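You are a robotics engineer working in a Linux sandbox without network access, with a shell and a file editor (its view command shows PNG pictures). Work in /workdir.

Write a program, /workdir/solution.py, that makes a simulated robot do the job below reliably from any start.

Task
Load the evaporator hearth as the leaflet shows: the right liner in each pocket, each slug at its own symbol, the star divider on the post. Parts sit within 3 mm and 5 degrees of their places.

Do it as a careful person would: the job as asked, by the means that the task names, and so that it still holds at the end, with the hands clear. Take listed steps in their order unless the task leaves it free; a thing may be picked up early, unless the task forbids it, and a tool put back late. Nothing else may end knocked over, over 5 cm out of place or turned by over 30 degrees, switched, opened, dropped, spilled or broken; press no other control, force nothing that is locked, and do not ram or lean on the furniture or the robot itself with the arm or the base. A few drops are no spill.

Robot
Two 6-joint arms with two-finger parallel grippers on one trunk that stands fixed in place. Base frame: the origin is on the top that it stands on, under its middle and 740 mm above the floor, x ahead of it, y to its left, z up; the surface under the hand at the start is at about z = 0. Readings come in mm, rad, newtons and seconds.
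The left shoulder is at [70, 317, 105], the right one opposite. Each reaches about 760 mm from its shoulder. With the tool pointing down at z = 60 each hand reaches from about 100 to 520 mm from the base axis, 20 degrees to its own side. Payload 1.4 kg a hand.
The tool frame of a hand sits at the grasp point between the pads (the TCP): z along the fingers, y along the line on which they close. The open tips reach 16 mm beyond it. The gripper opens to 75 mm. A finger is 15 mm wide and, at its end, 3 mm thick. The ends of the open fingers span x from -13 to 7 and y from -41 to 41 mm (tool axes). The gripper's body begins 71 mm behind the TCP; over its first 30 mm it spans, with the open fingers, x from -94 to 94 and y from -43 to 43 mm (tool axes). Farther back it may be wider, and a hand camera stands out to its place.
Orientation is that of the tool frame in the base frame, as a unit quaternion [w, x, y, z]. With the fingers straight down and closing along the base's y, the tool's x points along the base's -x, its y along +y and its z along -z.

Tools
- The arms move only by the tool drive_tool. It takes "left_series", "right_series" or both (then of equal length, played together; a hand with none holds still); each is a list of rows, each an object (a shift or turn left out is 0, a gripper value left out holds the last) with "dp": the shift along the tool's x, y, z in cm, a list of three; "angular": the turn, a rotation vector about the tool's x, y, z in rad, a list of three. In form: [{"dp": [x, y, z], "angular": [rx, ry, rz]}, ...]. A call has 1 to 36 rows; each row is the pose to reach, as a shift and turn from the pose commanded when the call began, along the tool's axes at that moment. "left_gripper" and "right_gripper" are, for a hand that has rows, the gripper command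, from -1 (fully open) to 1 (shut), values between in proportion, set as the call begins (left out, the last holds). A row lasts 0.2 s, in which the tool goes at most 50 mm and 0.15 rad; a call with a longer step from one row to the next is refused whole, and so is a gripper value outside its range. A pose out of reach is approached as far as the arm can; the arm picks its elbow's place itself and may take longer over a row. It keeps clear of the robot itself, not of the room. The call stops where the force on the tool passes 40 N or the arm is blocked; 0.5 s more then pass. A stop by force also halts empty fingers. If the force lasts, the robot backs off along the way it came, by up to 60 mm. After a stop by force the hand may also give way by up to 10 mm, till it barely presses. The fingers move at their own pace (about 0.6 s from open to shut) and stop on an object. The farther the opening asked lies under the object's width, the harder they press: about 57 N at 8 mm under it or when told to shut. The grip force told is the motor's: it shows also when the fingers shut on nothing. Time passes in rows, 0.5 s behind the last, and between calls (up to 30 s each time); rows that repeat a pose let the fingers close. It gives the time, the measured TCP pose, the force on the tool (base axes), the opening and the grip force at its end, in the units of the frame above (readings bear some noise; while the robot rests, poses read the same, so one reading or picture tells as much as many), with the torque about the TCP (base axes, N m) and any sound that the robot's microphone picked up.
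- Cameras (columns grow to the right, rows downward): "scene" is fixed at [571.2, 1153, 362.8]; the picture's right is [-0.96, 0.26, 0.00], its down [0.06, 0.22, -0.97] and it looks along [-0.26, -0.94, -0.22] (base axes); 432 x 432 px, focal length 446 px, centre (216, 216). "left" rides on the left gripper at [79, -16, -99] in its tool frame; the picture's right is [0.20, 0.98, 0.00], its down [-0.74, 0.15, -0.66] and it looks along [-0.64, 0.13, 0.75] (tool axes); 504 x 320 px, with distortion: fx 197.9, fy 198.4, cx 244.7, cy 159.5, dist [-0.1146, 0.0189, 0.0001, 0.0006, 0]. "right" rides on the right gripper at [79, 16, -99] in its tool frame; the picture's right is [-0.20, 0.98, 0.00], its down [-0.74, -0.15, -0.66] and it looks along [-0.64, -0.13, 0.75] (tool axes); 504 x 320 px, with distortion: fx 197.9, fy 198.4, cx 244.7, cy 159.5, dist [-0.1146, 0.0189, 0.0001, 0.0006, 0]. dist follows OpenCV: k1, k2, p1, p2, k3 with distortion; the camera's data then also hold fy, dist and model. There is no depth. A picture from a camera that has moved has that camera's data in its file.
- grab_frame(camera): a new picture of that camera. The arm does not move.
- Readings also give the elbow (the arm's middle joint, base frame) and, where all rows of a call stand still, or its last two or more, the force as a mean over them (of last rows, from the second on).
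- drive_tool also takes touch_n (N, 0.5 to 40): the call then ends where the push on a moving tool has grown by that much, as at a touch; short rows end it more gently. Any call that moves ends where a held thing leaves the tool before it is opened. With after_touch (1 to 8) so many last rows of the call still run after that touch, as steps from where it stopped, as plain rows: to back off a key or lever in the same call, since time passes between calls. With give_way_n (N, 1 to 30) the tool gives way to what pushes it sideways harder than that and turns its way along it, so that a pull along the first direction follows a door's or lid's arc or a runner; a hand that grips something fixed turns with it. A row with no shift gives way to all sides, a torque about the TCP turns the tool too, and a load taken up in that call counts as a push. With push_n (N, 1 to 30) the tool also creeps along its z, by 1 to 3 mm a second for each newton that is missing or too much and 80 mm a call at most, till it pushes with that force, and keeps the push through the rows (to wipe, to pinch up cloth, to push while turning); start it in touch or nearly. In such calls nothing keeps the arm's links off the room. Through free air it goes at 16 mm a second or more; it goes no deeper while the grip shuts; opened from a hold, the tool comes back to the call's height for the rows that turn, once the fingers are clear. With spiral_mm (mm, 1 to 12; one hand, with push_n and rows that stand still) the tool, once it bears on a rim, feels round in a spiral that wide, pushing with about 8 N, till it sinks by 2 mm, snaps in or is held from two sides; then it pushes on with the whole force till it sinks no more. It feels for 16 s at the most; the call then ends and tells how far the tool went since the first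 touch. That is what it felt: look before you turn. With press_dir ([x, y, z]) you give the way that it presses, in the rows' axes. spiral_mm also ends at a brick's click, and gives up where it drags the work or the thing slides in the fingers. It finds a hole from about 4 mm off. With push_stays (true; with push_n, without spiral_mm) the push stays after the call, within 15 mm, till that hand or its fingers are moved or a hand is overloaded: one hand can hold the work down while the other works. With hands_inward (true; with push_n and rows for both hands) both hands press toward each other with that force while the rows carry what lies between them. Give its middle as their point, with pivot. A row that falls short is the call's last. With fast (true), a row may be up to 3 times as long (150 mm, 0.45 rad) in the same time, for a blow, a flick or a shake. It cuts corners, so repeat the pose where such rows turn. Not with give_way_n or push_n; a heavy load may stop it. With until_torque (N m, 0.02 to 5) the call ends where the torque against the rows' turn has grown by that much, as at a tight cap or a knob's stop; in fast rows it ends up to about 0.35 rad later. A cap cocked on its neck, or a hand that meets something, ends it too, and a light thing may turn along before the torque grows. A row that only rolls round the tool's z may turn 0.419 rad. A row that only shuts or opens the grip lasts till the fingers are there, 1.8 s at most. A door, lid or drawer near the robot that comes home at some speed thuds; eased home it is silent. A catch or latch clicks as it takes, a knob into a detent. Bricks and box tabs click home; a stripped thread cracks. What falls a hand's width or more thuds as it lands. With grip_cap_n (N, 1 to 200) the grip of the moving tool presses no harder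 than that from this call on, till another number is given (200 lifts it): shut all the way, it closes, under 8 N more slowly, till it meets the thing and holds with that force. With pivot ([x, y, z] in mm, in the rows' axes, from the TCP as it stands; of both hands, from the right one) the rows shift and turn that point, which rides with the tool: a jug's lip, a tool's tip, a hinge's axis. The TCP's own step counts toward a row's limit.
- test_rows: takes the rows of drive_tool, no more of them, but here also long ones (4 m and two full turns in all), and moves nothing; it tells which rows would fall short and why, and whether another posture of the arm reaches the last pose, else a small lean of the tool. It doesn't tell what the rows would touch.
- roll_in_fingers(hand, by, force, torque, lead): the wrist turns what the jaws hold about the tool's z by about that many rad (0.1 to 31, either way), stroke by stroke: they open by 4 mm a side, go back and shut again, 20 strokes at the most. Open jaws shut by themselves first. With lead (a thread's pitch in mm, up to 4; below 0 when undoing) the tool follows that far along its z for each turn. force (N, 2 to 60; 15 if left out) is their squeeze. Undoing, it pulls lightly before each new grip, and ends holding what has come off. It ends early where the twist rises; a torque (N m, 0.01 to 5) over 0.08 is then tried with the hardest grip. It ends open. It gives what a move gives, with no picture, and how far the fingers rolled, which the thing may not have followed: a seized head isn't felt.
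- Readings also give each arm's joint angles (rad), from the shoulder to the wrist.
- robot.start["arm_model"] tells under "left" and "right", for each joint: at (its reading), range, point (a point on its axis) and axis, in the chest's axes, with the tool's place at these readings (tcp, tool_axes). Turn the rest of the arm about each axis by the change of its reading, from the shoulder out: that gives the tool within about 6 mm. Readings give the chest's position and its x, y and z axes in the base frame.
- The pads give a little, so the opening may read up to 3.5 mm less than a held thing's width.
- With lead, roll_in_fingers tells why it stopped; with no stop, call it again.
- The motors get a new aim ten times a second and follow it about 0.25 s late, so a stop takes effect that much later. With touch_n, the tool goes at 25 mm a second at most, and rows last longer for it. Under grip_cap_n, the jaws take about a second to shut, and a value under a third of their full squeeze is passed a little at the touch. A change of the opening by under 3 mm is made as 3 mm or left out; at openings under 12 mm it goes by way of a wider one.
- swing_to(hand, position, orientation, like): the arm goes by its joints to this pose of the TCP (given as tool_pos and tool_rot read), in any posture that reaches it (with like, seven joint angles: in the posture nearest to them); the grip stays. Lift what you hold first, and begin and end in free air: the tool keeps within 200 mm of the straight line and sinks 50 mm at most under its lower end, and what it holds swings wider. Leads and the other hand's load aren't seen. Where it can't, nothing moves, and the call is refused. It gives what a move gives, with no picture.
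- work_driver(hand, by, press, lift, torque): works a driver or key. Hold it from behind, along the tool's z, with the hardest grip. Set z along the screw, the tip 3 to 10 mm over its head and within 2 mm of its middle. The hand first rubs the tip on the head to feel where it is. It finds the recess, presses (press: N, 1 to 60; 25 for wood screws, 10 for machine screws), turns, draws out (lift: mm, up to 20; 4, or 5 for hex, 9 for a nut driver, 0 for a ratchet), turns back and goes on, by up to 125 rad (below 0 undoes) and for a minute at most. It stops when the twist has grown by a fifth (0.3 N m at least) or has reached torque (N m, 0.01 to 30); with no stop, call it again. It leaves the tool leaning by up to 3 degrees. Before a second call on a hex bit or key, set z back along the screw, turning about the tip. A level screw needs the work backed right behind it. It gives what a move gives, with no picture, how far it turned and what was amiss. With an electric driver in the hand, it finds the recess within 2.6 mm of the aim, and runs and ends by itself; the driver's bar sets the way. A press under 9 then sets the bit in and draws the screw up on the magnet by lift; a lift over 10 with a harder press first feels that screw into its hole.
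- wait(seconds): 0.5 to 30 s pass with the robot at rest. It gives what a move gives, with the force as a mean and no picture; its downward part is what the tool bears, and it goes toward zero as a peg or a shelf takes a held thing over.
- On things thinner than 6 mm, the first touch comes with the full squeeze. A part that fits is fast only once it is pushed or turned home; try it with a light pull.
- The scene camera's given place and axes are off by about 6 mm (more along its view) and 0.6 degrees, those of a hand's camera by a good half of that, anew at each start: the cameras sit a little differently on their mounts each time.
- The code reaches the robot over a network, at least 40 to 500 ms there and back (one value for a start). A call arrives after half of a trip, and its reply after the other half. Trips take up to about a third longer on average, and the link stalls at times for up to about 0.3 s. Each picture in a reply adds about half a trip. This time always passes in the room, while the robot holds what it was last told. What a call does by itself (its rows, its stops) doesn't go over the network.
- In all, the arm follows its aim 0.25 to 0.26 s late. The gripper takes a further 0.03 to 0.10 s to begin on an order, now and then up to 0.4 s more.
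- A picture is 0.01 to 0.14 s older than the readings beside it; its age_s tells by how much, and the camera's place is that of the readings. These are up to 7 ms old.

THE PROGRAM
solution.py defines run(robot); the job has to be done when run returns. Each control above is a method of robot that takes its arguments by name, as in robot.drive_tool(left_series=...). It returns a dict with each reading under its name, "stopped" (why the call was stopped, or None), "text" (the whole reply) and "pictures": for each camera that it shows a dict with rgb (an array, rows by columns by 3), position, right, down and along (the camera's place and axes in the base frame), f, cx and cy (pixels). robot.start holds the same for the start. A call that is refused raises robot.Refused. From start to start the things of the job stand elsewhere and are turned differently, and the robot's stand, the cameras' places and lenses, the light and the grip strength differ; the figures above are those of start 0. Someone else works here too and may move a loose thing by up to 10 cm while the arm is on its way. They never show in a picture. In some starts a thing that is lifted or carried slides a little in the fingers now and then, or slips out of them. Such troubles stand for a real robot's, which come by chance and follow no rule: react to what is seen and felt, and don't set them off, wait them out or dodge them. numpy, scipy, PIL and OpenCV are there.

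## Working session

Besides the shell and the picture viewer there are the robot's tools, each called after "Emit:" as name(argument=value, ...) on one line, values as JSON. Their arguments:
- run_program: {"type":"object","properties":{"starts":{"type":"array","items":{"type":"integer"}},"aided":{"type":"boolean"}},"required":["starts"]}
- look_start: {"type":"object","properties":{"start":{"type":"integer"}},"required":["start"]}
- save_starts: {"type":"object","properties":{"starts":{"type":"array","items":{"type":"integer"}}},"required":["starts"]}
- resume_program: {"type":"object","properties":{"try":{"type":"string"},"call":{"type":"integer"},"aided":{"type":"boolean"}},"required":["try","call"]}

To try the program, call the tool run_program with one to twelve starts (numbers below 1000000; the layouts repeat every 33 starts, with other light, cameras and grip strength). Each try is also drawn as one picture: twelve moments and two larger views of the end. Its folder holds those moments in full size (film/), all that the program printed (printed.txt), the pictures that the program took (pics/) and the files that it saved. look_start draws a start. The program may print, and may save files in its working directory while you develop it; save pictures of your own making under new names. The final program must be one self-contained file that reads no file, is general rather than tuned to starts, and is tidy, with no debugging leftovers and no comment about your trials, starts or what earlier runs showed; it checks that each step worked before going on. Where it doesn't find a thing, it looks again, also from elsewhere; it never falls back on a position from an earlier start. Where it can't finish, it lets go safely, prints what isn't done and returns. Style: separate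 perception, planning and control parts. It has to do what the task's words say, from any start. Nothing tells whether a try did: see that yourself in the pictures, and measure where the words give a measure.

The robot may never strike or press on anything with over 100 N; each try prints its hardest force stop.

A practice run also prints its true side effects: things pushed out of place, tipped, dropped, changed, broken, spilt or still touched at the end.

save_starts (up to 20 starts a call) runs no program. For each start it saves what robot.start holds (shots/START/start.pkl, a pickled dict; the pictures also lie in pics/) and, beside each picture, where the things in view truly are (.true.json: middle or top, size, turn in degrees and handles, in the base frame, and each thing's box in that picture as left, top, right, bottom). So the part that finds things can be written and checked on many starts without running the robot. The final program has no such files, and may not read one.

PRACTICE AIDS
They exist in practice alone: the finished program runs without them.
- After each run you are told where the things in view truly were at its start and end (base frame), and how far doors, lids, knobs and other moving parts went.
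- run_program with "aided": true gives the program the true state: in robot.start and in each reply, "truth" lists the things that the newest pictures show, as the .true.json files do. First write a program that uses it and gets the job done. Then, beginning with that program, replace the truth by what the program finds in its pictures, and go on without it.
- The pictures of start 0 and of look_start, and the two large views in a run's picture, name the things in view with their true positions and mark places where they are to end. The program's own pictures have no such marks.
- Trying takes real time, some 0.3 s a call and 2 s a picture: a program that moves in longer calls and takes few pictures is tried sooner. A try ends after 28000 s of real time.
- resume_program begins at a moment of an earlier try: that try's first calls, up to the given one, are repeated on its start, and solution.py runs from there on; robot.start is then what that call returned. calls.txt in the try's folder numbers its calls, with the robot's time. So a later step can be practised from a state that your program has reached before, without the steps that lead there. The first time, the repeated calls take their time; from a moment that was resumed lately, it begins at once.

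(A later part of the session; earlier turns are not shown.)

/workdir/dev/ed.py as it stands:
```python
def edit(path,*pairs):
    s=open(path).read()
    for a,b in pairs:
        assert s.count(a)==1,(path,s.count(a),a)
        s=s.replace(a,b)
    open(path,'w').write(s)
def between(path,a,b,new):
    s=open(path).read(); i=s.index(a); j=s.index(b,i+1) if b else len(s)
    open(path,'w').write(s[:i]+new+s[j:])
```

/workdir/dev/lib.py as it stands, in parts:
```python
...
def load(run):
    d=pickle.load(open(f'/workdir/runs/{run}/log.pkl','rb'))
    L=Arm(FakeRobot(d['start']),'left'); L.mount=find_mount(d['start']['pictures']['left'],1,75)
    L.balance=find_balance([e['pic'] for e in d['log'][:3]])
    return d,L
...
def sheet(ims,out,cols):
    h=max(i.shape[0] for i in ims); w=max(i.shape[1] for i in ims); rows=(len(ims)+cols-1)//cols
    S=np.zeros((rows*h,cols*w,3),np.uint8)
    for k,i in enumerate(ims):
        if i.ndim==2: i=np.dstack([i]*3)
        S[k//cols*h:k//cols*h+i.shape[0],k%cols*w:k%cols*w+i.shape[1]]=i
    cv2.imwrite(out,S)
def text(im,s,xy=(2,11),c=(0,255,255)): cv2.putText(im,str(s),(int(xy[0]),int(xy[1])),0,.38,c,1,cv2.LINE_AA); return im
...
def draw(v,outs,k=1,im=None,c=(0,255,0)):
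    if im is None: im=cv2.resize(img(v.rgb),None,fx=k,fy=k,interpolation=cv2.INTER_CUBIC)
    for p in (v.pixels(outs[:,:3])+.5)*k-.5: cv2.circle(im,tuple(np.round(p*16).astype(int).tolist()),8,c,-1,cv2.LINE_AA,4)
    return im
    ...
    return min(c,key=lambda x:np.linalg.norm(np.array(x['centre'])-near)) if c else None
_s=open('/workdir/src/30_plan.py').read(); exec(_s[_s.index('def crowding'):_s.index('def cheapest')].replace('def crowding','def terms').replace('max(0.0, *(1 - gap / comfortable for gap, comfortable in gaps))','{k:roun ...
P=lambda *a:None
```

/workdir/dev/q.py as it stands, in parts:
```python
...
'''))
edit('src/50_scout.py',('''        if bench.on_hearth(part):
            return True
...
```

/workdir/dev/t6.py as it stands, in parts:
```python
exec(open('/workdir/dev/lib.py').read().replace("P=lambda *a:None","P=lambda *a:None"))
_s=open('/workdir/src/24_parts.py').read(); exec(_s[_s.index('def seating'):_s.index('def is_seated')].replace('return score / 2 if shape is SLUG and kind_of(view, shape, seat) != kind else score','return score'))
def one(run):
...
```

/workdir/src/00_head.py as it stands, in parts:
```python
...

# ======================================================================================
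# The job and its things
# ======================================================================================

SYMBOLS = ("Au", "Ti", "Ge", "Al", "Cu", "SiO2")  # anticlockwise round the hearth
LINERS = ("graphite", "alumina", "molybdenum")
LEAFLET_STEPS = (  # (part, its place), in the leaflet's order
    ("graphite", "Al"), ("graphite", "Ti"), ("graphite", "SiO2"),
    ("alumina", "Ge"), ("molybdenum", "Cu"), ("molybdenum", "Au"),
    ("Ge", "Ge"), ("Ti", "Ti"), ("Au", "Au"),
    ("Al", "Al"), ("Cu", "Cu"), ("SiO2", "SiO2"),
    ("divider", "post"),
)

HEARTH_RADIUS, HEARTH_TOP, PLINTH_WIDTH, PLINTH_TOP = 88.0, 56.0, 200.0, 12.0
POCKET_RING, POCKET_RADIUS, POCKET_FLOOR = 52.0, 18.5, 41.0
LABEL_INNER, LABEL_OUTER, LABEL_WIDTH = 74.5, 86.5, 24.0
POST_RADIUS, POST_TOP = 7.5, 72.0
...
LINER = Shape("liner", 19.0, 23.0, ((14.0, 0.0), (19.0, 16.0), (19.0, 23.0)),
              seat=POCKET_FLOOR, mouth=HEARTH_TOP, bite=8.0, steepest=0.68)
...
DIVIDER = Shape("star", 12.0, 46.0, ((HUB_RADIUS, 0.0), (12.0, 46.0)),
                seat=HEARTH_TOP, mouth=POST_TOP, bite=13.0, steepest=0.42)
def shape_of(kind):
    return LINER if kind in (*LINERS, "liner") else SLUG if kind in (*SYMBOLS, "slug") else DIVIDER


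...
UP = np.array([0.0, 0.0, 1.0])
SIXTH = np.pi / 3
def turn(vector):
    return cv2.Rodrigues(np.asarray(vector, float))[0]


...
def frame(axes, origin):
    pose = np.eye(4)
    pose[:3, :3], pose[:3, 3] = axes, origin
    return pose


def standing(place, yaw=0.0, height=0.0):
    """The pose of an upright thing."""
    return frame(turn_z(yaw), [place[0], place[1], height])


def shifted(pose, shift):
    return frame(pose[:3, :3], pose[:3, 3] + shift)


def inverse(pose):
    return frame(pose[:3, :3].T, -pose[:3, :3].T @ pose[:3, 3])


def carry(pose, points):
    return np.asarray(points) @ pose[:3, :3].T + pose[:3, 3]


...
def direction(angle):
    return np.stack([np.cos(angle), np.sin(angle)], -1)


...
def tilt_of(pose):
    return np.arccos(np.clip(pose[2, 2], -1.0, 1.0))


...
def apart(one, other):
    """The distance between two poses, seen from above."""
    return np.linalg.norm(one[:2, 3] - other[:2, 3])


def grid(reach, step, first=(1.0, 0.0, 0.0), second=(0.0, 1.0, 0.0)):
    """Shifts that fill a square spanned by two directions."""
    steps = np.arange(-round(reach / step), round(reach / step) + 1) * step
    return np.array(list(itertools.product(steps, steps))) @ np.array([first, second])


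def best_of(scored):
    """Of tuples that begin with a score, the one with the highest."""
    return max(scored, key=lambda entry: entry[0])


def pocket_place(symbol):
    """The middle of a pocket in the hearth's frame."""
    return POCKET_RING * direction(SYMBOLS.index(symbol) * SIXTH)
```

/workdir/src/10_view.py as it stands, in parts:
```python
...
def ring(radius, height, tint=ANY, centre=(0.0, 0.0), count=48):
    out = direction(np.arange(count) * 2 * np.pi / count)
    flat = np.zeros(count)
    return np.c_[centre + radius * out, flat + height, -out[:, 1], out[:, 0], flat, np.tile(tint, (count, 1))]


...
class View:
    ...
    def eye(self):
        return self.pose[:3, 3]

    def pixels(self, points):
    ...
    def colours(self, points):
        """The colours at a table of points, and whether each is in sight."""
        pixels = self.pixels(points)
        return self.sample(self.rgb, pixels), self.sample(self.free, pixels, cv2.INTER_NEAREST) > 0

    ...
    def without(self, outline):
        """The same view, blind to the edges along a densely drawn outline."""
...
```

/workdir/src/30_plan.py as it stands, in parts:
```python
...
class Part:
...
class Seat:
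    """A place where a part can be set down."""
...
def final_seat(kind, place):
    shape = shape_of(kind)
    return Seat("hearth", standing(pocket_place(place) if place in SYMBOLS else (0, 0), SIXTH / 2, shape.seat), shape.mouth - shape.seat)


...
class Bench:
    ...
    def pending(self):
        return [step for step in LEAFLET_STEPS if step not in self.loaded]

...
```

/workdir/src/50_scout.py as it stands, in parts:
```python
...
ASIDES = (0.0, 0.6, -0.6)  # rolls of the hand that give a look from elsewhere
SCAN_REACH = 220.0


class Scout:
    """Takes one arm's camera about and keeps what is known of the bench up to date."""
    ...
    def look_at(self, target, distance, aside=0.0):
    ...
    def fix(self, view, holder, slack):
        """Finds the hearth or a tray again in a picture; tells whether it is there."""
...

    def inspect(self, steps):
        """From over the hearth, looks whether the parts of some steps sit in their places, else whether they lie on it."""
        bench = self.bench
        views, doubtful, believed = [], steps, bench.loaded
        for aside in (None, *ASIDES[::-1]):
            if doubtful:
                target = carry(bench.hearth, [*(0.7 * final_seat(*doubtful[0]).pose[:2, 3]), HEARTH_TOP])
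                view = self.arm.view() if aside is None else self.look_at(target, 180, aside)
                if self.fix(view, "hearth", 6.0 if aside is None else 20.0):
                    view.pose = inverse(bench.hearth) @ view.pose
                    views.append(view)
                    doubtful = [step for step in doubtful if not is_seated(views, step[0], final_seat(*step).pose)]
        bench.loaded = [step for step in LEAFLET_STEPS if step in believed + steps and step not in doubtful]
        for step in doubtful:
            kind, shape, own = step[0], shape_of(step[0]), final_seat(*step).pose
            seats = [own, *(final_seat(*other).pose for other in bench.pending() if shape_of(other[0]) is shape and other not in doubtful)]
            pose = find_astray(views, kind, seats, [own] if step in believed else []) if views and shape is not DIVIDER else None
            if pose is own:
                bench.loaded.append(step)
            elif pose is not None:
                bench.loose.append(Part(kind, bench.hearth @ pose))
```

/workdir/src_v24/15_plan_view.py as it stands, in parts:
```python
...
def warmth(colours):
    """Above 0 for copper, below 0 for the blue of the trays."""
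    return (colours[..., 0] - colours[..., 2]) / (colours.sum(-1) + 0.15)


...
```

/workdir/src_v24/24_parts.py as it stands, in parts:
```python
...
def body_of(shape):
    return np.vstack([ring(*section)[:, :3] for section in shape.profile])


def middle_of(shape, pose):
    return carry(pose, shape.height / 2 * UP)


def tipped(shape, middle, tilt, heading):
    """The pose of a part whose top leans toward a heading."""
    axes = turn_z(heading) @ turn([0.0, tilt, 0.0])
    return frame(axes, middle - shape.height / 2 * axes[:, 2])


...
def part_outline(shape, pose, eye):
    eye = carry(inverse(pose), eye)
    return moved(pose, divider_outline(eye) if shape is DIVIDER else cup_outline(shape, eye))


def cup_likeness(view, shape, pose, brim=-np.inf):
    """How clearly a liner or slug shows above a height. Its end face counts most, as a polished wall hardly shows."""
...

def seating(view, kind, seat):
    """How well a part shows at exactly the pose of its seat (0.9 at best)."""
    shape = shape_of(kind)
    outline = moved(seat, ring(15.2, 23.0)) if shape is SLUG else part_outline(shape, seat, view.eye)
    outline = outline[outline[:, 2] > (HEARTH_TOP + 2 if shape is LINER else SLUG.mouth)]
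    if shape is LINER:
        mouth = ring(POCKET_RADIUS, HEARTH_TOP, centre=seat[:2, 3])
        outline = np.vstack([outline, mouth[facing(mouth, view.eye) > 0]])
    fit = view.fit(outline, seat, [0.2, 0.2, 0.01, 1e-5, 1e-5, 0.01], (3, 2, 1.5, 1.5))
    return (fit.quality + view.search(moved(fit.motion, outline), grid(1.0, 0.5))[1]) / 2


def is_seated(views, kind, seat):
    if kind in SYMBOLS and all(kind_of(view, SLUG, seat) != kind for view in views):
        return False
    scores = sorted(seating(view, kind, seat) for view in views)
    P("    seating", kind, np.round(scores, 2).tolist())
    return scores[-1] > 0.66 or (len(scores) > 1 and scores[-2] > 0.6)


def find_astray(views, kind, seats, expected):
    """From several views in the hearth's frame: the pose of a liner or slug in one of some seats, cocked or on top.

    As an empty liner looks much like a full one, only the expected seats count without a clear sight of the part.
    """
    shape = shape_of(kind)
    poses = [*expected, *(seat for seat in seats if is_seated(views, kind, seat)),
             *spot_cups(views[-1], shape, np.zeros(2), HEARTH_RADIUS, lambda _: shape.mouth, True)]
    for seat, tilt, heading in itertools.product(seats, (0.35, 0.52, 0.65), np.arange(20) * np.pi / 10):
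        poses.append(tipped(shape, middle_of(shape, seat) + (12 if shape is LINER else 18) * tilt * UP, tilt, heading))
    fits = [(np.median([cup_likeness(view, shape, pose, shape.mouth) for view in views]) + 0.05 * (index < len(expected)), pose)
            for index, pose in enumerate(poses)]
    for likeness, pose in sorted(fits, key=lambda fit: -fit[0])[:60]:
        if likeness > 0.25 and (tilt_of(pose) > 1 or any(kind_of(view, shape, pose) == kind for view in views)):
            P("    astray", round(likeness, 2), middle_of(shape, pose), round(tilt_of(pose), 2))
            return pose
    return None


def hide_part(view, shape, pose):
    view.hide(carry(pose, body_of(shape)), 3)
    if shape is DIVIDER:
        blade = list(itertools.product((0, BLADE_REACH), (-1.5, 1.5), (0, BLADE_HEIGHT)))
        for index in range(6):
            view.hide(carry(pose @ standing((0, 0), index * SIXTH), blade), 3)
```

```bash
cd /workdir; python3 - <<'E'
import sys; sys.path.insert(0,'dev')
from ed import *
s=open('src/24_parts.py').read()
i,j,k=s.index('def seating('),s.index('def find_astray'),s.index('def hide_part')
open('src/24_parts.py','w').write(s[:i]+s[k:])
open('src/26_load.py','w').write('''# ======================================================================================
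# Perception: what lies in and on the hearth
# ======================================================================================
# The views used here are given in the hearth's frame.

POCKET_SECTIONS = (  # the edges (radius, height) of an empty, a lined and a full pocket
    ((14.0, 41.0), (18.5, 56.0)),
    ((11.5, 45.0), (15.5, 57.0), (15.6, 64.0), (19.0, 64.0), (19.1, 56.0)),
    ((14.8, 68.5), (14.9, 64.0), (19.0, 64.0), (19.1, 56.0)),
)
ATTITUDES = [(tilt, 2 * np.pi * index / count)  # tilts and headings in which a part may come to rest
             for tilt, count in ((0.0, 1), (0.25, 6), (0.5, 10), (0.8, 12), (1.3, 14), (1.7, 14), (np.pi, 1))
             for index in range(count)]


'''+s[i:j]+'''def pocket_section(loaded, symbol):
    return POCKET_SECTIONS[sum(place == symbol for _, place in loaded)]


def relief(loaded, points):
    """The height of the hearth's surface, with what is loaded, under some points."""
    heights = np.where(np.linalg.norm(points[..., :2], axis=-1) < POST_RADIUS, POST_TOP, HEARTH_TOP)
    for symbol in SYMBOLS:
        distances = np.linalg.norm(points[..., :2] - pocket_place(symbol), axis=-1)
        within = distances < LINER.radius
        heights[within] = np.interp(distances[within], *zip(*pocket_section(loaded, symbol)))
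    return heights


def is_bare(views, symbol):
    """Whether nothing but copper shows in a pocket."""
    sights = [view.colours(ring(9.0, HEARTH_TOP, centre=pocket_place(symbol))[None, :, :3]) for view in views]
    return any(seen.all() and np.percentile(warmth(colours), 10) > 0.08 for colours, seen in sights)


def polish(judge, shape, pose):
    """Shifts and tips a part's pose in ever smaller steps as long as that is judged better."""
    best = (judge(pose), pose)
    for size, step in itertools.product((1.5, 1.0, 0.6), np.vstack([np.eye(6)[:5], -np.eye(6)[:5]])):
        middle = frame(np.eye(3), middle_of(shape, best[1]))
        other = middle @ frame(turn(0.08 * size * step[3:]), size * step[:3] * (1, 1, 2)) @ inverse(middle) @ best[1]
        best = best_of([best, (judge(other), other)])
    return best[1]


def find_astray(views, shape, loaded):
    """The pose of a liner or slug that lies on the hearth or cocked in a pocket; None if there is none.

    It has to show clearly, and by edges that the hearth with what is loaded doesn't account for.
    """
    known = np.vstack([ring(*edge, centre=pocket_place(symbol), count=200)
                       for symbol in SYMBOLS for edge in pocket_section(loaded, symbol)])
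    blinded = [view.without(known) for view in views]
    sound = [place for kind, place in loaded if shape_of(kind) is shape and is_seated(views, kind, seat_pose(kind, place))]
    sound += [symbol for symbol in SYMBOLS if shape is LINER and is_bare(views, symbol)]

    def doubtful(places):
        return np.all([np.linalg.norm(places[..., :2] - pocket_place(symbol), axis=-1) > 14 for symbol in sound], axis=0)

    def likeness(pose):
        return np.mean(sorted(cup_likeness(view, shape, pose, HEARTH_TOP) for view in views)[-2:])

    def novelty(pose, shifts):
        return np.sort([view.scores(part_outline(shape, pose, view.eye), shifts) for view in blinded], axis=0)[-2:].mean(0)

    places = grid(84, 2.0)
    scores = np.max([sum(view.scores(ring(shape.radius, height), places) for view in blinded) for height in (68, 74, 80, 86)], axis=0)
    scores = (scores * doubtful(places) * (np.linalg.norm(places, axis=1) < 84)).reshape(85, 85)
    peaks = (scores == cv2.dilate(scores, np.ones((13, 13))))
    solid = np.vstack([body_of(shape)[::2] * (share, share, 1) for share in (1.0, 0.8, 0.5)])
    rough = []
    for place, attitude in itertools.product(places[peaks.ravel()][np.argsort(-scores[peaks])[:3]], ATTITUDES):
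        pose, shifts = tipped(shape, place + POST_TOP * UP, *attitude), grid(12, 2.0)
        points = carry(pose, solid) + shifts[:, None]
        shifts[:, 2] = np.max(relief(loaded, points) - points[..., 2], axis=1)
        score, shift = best_of(zip(novelty(pose, shifts) * doubtful(place + shifts), shifts))
        rough.append((score, shifted(pose, shift)))
    poses = [polish(likeness, shape, pose) for _, pose in sorted(rough, key=lambda found: -found[0])[:6]]
    score, pose = best_of((likeness(pose) * novelty(pose, grid(0.6, 0.6)).max(), pose) for pose in poses)
    P("    astray", round(score, 2), middle_of(shape, pose), round(tilt_of(pose), 2), pose)
    return pose if score > 0.24 else None


''')
edit('src/26_load.py',(", round(tilt_of(pose), 2), pose)",", round(tilt_of(pose), 2)); find_astray.last = score, pose"))
edit('src/00_head.py',('''    return POCKET_RING * direction(SYMBOLS.index(symbol) * SIXTH)
''','''    return POCKET_RING * direction(SYMBOLS.index(symbol) * SIXTH)


def seat_pose(kind, place):
    """The pose of a loaded part in the hearth's frame."""
    return standing(pocket_place(place) if place in SYMBOLS else (0, 0), SIXTH / 2, shape_of(kind).seat)
'''))
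edit('src/30_plan.py',('''    return Seat("hearth", standing(pocket_place(place) if place in SYMBOLS else (0, 0), SIXTH / 2, shape.seat), shape.mouth - shape.seat)''','''    return Seat("hearth", seat_pose(kind, place), shape.mouth - shape.seat)'''))
between('src/50_scout.py','    def inspect(',None,'''    def inspect(self, steps):
        """From over the hearth, looks whether the parts of some steps sit in their places, else whether they lie on it."""
        bench = self.bench
        views, doubtful, believed = [], steps, bench.loaded
        for look in (None, *CLOSE_LOOKS * (steps[0] in believed), *WIDE_LOOKS):
            if doubtful:
                share, distance, aside = look or (0, 0, 0)
                target = carry(bench.hearth, [*(share * seat_pose(*doubtful[0])[:2, 3]), HEARTH_TOP])
                view = self.look_at(target, distance, aside) if look else self.arm.view()
                if self.fix(view, "hearth", 20.0 if look else 6.0):
                    view.pose = inverse(bench.hearth) @ view.pose
                    views.append(view)
                    doubtful = [step for step in doubtful if not is_seated(views, step[0], seat_pose(*step))]
        bench.loaded = [step for step in LEAFLET_STEPS if step in believed + steps and step not in doubtful]
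        for shape in {shape_of(kind) for kind, _ in doubtful if views} - {DIVIDER}:
            self.account_for(views, [step for step in doubtful if shape_of(step[0]) is shape], believed)

    def account_for(self, views, steps, believed):
        """Notes where on the hearth the liners or the slugs of some steps are, which don't show clearly in their places."""
        bench, shape = self.bench, shape_of(steps[0][0])
        free = [seat_pose(*step) for step in bench.pending() if shape_of(step[0]) is shape]
        pose = next((seat for (kind, _), seat in itertools.product(steps, free) if is_seated(views, kind, seat)), None)
        pose = find_astray(views[-4:], shape, bench.loaded) if pose is None else pose
        for kind, place in filter(believed.__contains__, steps):
            seat = seat_pose(kind, place)
            if pose is not None and tilt_of(pose) < 0.3 and np.linalg.norm(middle_of(shape, pose) - middle_of(shape, seat)) < 3.5:
                pose = None
            if (pose is None or apart(pose, seat) > 30) and is_seated(views, kind, seat, 0.45):
                bench.loaded.append((kind, place))
        if pose is not None:
            bench.loose.append(Part(shape.name, bench.hearth @ pose))


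''')
edit('src/50_scout.py',('SCAN_REACH = 220.0\n','''SCAN_REACH = 220.0
CLOSE_LOOKS = ((0.7, 180, -0.6), (0.7, 180, 0.6))  # at the hearth: share of the way out to a pocket, distance, roll
WIDE_LOOKS = ((0.0, 215, 0.9), (0.0, 200, 0.0), (0.0, 215, -0.9))
'''))
edit('src/26_load.py',('def is_seated(views, kind, seat):','def is_seated(views, kind, seat, enough=0.66):'),
 ('return scores[-1] > 0.66 or (len(scores) > 1 and scores[-2] > 0.6)','return scores[-1] > enough or (len(scores) > 1 and scores[-2] > 0.9 * enough)'))
E
cat > dev/t8.py <<'E'
exec(open('/workdir/dev/lib.py').read())
R=pickle.load(open('/workdir/dev/t7.pkl','rb'))
def one(i):
    r=R[i]; t=time.time(); shape=shape_of(r['kind']); find_astray(r['views'],shape,r['loaded'])
    l,pose=find_astray.last; m=middle_of(shape,pose)
    s=f"{i} {r['kind'][:4]} l{l:.2f} t{np.degrees(tilt_of(pose)):.0f} "+(f"err{(m-r['odd'][1]).round(0)} t{r['odd'][2]}" if r['odd'] else '-')+f" {time.time()-t:.0f}s"
    v=r['views'][-1]; im=draw(v,part_outline(shape,pose,v.eye),2); c=(v.pixels(m)*2).astype(int)
    return s,text(cv2.warpAffine(im,np.array([[1.,0,80-c[0]],[0,1,70-c[1]]]),(160,140)),i)
import multiprocessing as mp
cv2.setNumThreads(1)
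with mp.Pool(2) as p: O=p.map(one,range(len(R)),1)
print(*[o[0] for o in O],sep=' | '); sheet([o[1] for o in O],'/workdir/view/a.png',9)
E
OMP_NUM_THREADS=1 python3 dev/t8.py
```

```text
0 Ti l0.40 t19 err[-2. -2. -0.] t0 8s | 1 Al l0.12 t41 - 8s | 2 Al l0.12 t42 - 8s | 3 Ge l0.12 t28 - 6s | 4 grap l0.38 t1 err[1. 1. 3.] t0 6s | 5 grap l0.09 t51 - 8s | 6 grap l0.10 t51 - 6s | 7 SiO2 l0.35 t3 err[0. 0. 0.] t0 8s | 8 grap l0.14 t24 - 6s | 9 grap l0.09 t48 - 7s | 10 grap l0.09 t46 - 8s | 11 alum l0.52 t17 err[-0.  0.  3.] t20 6s | 12 alum l0.52 t18 err[-0. -0.  3.] t20 8s | 13 moly l0.08 t53 - 7s | 14 moly l0.17 t36 err[-3. -3.  5.] t2 8s | 15 moly l0.18 t43 err[-3. -4.  5.] t2 6s | 16 grap l0.06 t49 - 7s | 17 Al l0.09 t52 - 6s | 18 Al l0.09 t49 - 6s | 19 grap l0.33 t4 err[-1.  1.  0.] t0 7s | 20 moly l0.31 t21 err[-0.  1.  1.] t27 6s | 21 moly l0.29 t24 err[-0. -0. -1.] t27 6s | 22 Ti l0.42 t22 err[-0. -3.  1.] t0 6s | 23 Ti l0.41 t21 err[ 1. -3.  1.] t0 6s | 24 Au l0.42 t7 err[-29.  61. -24.] t0 8s | 25 grap l0.30 t78 err[-0.  2.  3.] t75 6s | 26 grap l0.24 t100 err[0. 4. 7.] t98 6s
```

```bash
cd /workdir; sed -i 's/return pose if score > 0.24 else None/return pose if score > 0.2 else None/' src/26_load.py; export OMP_NUM_THREADS=1; (time timeout 280 python3 dev/p1.py) 2>&1 | tail -38 | cut -c1-150; timeout 250 python3 dev/p2.py 25 2>&1 | tail -8 | cut -c1-200
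```

```text
real	0m0.581s
user	0m0.443s
sys	0m0.103s
21 ok 20 slants [0, 0, 0, 0, 0, 0, 0, 0, 0, 10, 17, 21, 22, 32, 33, 74, 77, 83, 83, 106] time [1, 3, 7, 10, 15]
9 13 slug 3.1 True 83 79 43 269 -1 15
11 4 liner 3.1 True 106 210 53 498 9 11
13 29 slug 3.1 False -1 188 152 92 -69 2
16 17 slug 1.4 True 77 113 42 399 119 2
22 25 liner 3.1 True 83 169 92 389 -76 7
24 12 liner 1.4 True 74 28 93 374 -44 1
```

```bash
cd /workdir; cat src/40_arm.py
```

```text
# ======================================================================================
# Control: one arm
# ======================================================================================

FRICTION = np.radians([0.39, 1.05, 0.69, 0.45, 0.55, 0.47])  # how far each joint stops short of its aim
FRICTION_GROWTH = np.radians([0.03, 0.31, -0.08, -0.06, 0.0, 0.0])  # for each 100 mm of reach beyond 300
DROOP = np.radians([0.03, 0.2, 0.15, 0.06, 0.0, 0.0])
MEMORY = np.array([0.54, 0.61, 0.9, 0.9, 0.3, 0.45])  # share of an unusual lag that lasts into a short move onward
SLACK = np.array([0.69, 0.17, -0.1, -0.3, 0.3, 0.0])  # share of the friction that a short move back doesn't meet
SLUGGISHNESS = np.array([0.0, 0.0, 0.0, 0.8, 0.5, 0.5])  # rows by which the wrist trails the other joints
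LONGEST_ROW, FAST, SLOW, CREEP = 42.0, 32.0, 6.0, 1.5  # mm a row


def stride(start, end):
    """The length of a step between two poses, with a turn counted as the robot's limits count it."""
    step = inverse(start) @ end
    return max(np.linalg.norm(step[:3, 3]), 320 * np.linalg.norm(turn_vector(step[:3, :3])))


@dataclass
class Lesson:
    """What a picture has shown of the readings' error."""

    read: np.ndarray  # the tool's pose as it was read then
    lean: np.ndarray  # turn from the read to the true tool, in the axes of the arm's plane
    rise: float  # the true tool's height over the read one
    doubt: np.ndarray  # of the rise and of the lean's level parts

    def distance(self, pose):
        """The error changes less with the tool's height than with its place over the bench."""
        return stride(self.read, shifted(pose, 0.6 * (self.read[2, 3] - pose[2, 3]) * UP))


class Arm:
    """Moves one arm, making up for its joints' friction and for the error of its readings."""

    def __init__(self, robot, hand):
        self.robot, self.hand, self.side = robot, hand, 1 if hand == "left" else -1
        self.chain = Chain(robot.start["arm_model"][hand], np.array(robot.start["chest position"]))
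        self.reply = robot.start
        self.aim = self.joints  # the joint angles last commanded
        self.lessons = []
        self.lesson = Lesson(self.read_pose, np.zeros(3), 0.0, FULL_DOUBT)  # the one in use
        self.mount = nominal_mount(self.side)
        self.balance = np.ones(3)
        self.load = None  # the part in the fingers, with its pose in the tool frame
        self.neighbour = None  # balls that cover the other arm where it parks

    def reading(self, name):
        return np.array(self.reply[f"{self.hand}_{name}"], float)

    @property
    def joints(self):
        return self.reading("joint angles")[JOINTS]

    @property
    def opening(self):
        return float(self.reading("opening"))

    @property
    def read_pose(self):
        return frame(Rotation.from_quat(np.roll(self.reading("tool_rot"), -1)).as_matrix(), self.reading("tool_pos"))

    def lean_at(self, pose):
        return turn(turn_z(self.chain.bearing(pose[:3, 3])) @ self.lesson.lean)

    def as_true(self, read):
        return frame(self.lean_at(read) @ read[:3, :3], read[:3, 3] + self.lesson.rise * UP)

    def as_read(self, pose):
        return frame(self.lean_at(pose).T @ pose[:3, :3], pose[:3, 3] - self.lesson.rise * UP)

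    @property
    def pose(self):
        """Where the tool is believed to be."""
        return self.as_true(self.read_pose)

    @property
    def doubt(self):
        """The farther the tool is from where a lesson was learnt, the less that lesson tells."""
        growth = (self.lesson.distance(self.read_pose) + 10) * np.array([0.03, 1e-4, 1e-4])
        return np.minimum(np.hypot(self.lesson.doubt, growth), FULL_DOUBT)

    def believe(self, thought, pose, doubt):
        """Takes on the height and attitude that a picture has shown the tool to have, not those thought."""
        read = self.as_read(thought)
        lean = turn_z(-self.chain.bearing(read[:3, 3])) @ turn_vector(pose[:3, :3] @ read[:3, :3].T)
        self.lesson = Lesson(read, lean, pose[2, 3] - read[2, 3], doubt)
        self.lessons.append(self.lesson)

    def recall(self, pose):
        """Takes up the lesson that was learnt nearest to a pose."""
        self.lesson = min(self.lessons, key=lambda lesson: lesson.distance(pose), default=self.lesson)

    def joints_for(self, pose):
        return self.chain.solve(self.as_read(pose))

    def picture(self):
        return self.robot.grab_frame(camera=self.hand)["pictures"][self.hand]

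    def view(self, picture=None, read=None):
        """A new picture, or an earlier one with the pose read then, with the hand masked out."""
        tool = self.pose if read is None else self.as_true(read)
        view = View(picture or self.picture(), tool @ self.mount, self.balance)
        hide_hand(view, tool, self.side, self.opening)
        return view

    def calibrate(self, pictures):
        """Learns the camera's place and colour cast from pictures taken with open fingers."""
        mounts = [find_mount(picture, self.side, FULL_OPENING) for picture in pictures]
        mounts = [mount for mount in mounts if mount is not None]
        if not mounts:
            raise Trouble(f"the {self.hand} camera doesn't show its fingers")
        self.mount = min(mounts, key=lambda mount: np.abs(np.array(mounts) - mount).sum())
        self.balance = find_balance(pictures)

    def call(self, control, **arguments):
        try:
            self.reply = getattr(self.robot, control)(**arguments)
        except self.robot.Refused as refusal:
            raise Trouble(f"the {self.hand} arm refused a move: {refusal}") from refusal
        if self.reply["stopped"]:
            self.aim = self.joints
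            raise Trouble(f"the {self.hand} arm was stopped: {self.reply['stopped']}")

    def reset(self, joints):
        """Commands a nearby posture outright, not as a step, so that the aim is known exactly."""
        joints = np.clip(joints, self.chain.low + 0.03, self.chain.high - 0.03)
        pose = self.chain.pose(joints)
        quaternion = np.roll(Rotation.from_matrix(pose[:3, :3]).as_quat(), 1)
        self.call("swing_to", hand=self.hand, position=pose[:3, 3].tolist(), orientation=quaternion.tolist(),
                  like=np.insert(joints, 2, 0.0).tolist())
        self.aim = joints

    def send(self, aims, **options):
        """Drives through a list of joint angles, one for each row, or more rows where a step is too long for one."""
        stops = [self.aim]
        for aim in aims:
            count = 1 + int(stride(self.chain.pose(stops[-1]), self.chain.pose(aim)) / LONGEST_ROW)
            stops.extend(np.linspace(stops[-1], aim, count + 1)[1:])
        for first in range(1, len(stops), 36):
            batch = stops[first:first + 36]
            start = inverse(self.chain.pose(self.aim))
            steps = [start @ self.chain.pose(aim) for aim in batch]
            rows = [{"dp": (step[:3, 3] / 10).tolist(), "angular": turn_vector(step[:3, :3]).tolist()} for step in steps]
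            self.call("drive_tool", **{f"{self.hand}_series": rows}, **options)
            self.aim = batch[-1]
            if "out of reach" in self.reply["text"]:
                reached = np.argmin([stride(self.read_pose, self.chain.pose(stop)) for stop in stops])
                self.reset(stops[max(reached - 2, 0)])
                raise Trouble(f"the {self.hand} arm is at the end of its reach")

    def lead_for(self, lead, move, joints):
        """How far the aim has to be ahead of the joints at the end of a move that began with a given lead."""
        reach = np.linalg.norm(self.chain.links(joints)[1][3, :2] - self.chain.foot)
        sliding = np.sign(move) * (FRICTION + FRICTION_GROWTH * (reach / 100 - 3)) - DROOP
        starting = np.where(lead * move > 0, MEMORY * (lead - sliding), -SLACK * sliding)
        return np.where(np.abs(move) > 1e-6, sliding + starting * np.exp(-np.abs(move) / 0.016), lead)

    def follow(self, waypoints, pace, rest=3):
        """Moves the joints through waypoints, easing in and out, with each aim ahead by the joint's friction."""
        corners = np.array([self.joints, *waypoints])
        fine = np.vstack([corners[:1], *(np.linspace(a, b, 7)[1:] for a, b in zip(corners, corners[1:]))])
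        poses = [self.chain.pose(joints) for joints in fine]
        way = np.cumsum([0.0, *map(stride, poses, poses[1:])])
        count = int(np.ceil(way[-1] / pace)) + 2
        speed = np.minimum(np.minimum(np.arange(1, count + 1), np.arange(count, 0, -1)), 3.0)
        marks = np.r_[0.0, np.cumsum(speed)] / speed.sum() * way[-1]
        track = np.stack([np.interp(marks, way, column) for column in fine.T], axis=1)
        lead = first_lead = self.aim - self.joints
        move = np.zeros(6)  # of each joint since it last turned back
        aims = []
        for last, here, coming in zip(track, track[1:], [*track[2:], track[-1]]):
            back = move * (here - last) < 0
            first_lead, move = np.where(back, lead, first_lead), np.where(back, 0.0, move) + here - last
            wanted = self.lead_for(first_lead, move, here)
            lead = wanted if way[-1] < 40 or pace <= SLOW else lead + np.clip(wanted - lead, -0.012, 0.012)
            aims.append(np.clip(here + lead + SLUGGISHNESS * (coming - here), self.chain.low + 0.01, self.chain.high - 0.01))
        self.send(aims + aims[-1:] * rest)

    def nudge(self, goal):
        """Moves the tool toward a nearby pose; joints that would barely turn are left alone."""
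        change = self.chain.step(self.joints, self.read_pose, self.as_read(goal))
        self.follow([self.joints + change * (np.abs(change) > 0.0008)], SLOW, rest=1)

    def settle(self, goal, tolerance):
        """Corrects the joints until the readings put the tool at a nearby pose."""
        for _ in range(4):
            miss = inverse(self.pose) @ goal
            if np.linalg.norm(miss[:3, 3]) < tolerance and np.linalg.norm(turn_vector(miss[:3, :3])) < 0.02:
                break
            self.nudge(goal)

    def line(self, goal, pace, rest=3):
        """Moves the tool straight to a pose."""
        start = self.pose
        swing = turn_vector(goal[:3, :3] @ start[:3, :3].T)
        shift = goal[:3, 3] - start[:3, 3]
        shares = np.linspace(0, 1, 2 + int(np.linalg.norm(shift) / 20))[1:]
        waypoints = [self.joints_for(frame(turn(s * swing) @ start[:3, :3], start[:3, 3] + s * shift)) for s in shares]
        if any(joints is None for joints in waypoints):
            raise Trouble(f"the {self.hand} arm can't reach along a straight line")
        self.follow(waypoints, pace, rest)

    def holds(self, shape, anyhow=False):
        """Whether the opening fits a part's girth, or also its height."""
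        return (min(shape.height, 2 * shape.radius) if anyhow else 2 * shape.radius) - 5 < self.opening < 2 * shape.radius + 2

    def grip(self, opening, rows=3, **options):
        options[f"{self.hand}_gripper"] = float(np.clip(1 - 2 * opening / FULL_OPENING, -1, 1))
        self.send([self.aim] * rows, **options)
```

```bash
cd /workdir; tail -5 dev/p1.py | cut -c1-200; cat src/*.py dev/e7.py dev/trace.py > solution.py; cat dev/s.py dev/f.sh dev/o.sh
```

```text
        b.loose.remove(part)
    return f'{i} '+' | '.join(out) if out else None
if __name__=='__main__':
    import multiprocessing as mp
    with mp.Pool(2) as p: print(*filter(None,p.map(one,[int(a) for a in sys.argv[1:]],1)),sep='\n')
# dev/s.py RUNPREFIX : summary of odd lines
import sys,glob,re
for f in sorted(glob.glob(f'/workdir/runs/{sys.argv[1]}*/out.txt')):
    v='';out=[]
    for l in open(f):
        if re.match(r'v\d',l): v=l.split()[0]
        m=re.match(r'\s+level q([\d.]+)',l)
        if 'TROUBLE' in l or 'ODD' in l or '!!' in l or 'Error' in l or (m and float(m[1])<.55) or re.search(r'\[\d\d+\.\ds\]',l) or (' was[' in l and float(re.search(r'/([\d.]+)',l)[1])>float(re.search(r'q([\d.]+)',l)[1])+.05): out.append(v+' '+re.sub(' +',' ',l.strip())[:200])
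    print(f.split('/')[-2],v,*out[:int(sys.argv[2]) if len(sys.argv)>2 else 6],sep='\n   ' if out else ' ')
f () 
{ 
    grep -n "^v\|FAULT\|TROUBLE\|astray\|stock\|seating\|release" runs/026_start$1/out.txt | awk '{sub(/^[0-9]+:/,"")} /^v/{v=$1;next} {print v,$0}' | sed -E 's/ +/ /g; s/molybdenum/Mo/g; s/graphite/C/g; s/[(),\x27]//g' | awk -v a=$2 -v b=$3 '{n=substr($1,2)+0} n>=a&&n<=b' | cut -c1-150
}
#!/bin/bash
# compact log: dev/o.sh run from to
awk -v a=$2 -v b=$3 '/^v[0-9]/{n=substr($1,2)+0; if(n>=a&&n<=b)printf "\n"} n>=a&&n<=b{printf "%s |",$0}' /workdir/runs/$1/out.txt | sed -E 's/ +/ /g; s/\[ /[/g; s/locate_target/lt/; s/lean\[[^]]*\]//g' | cut -c1-${4:-330}; echo
```

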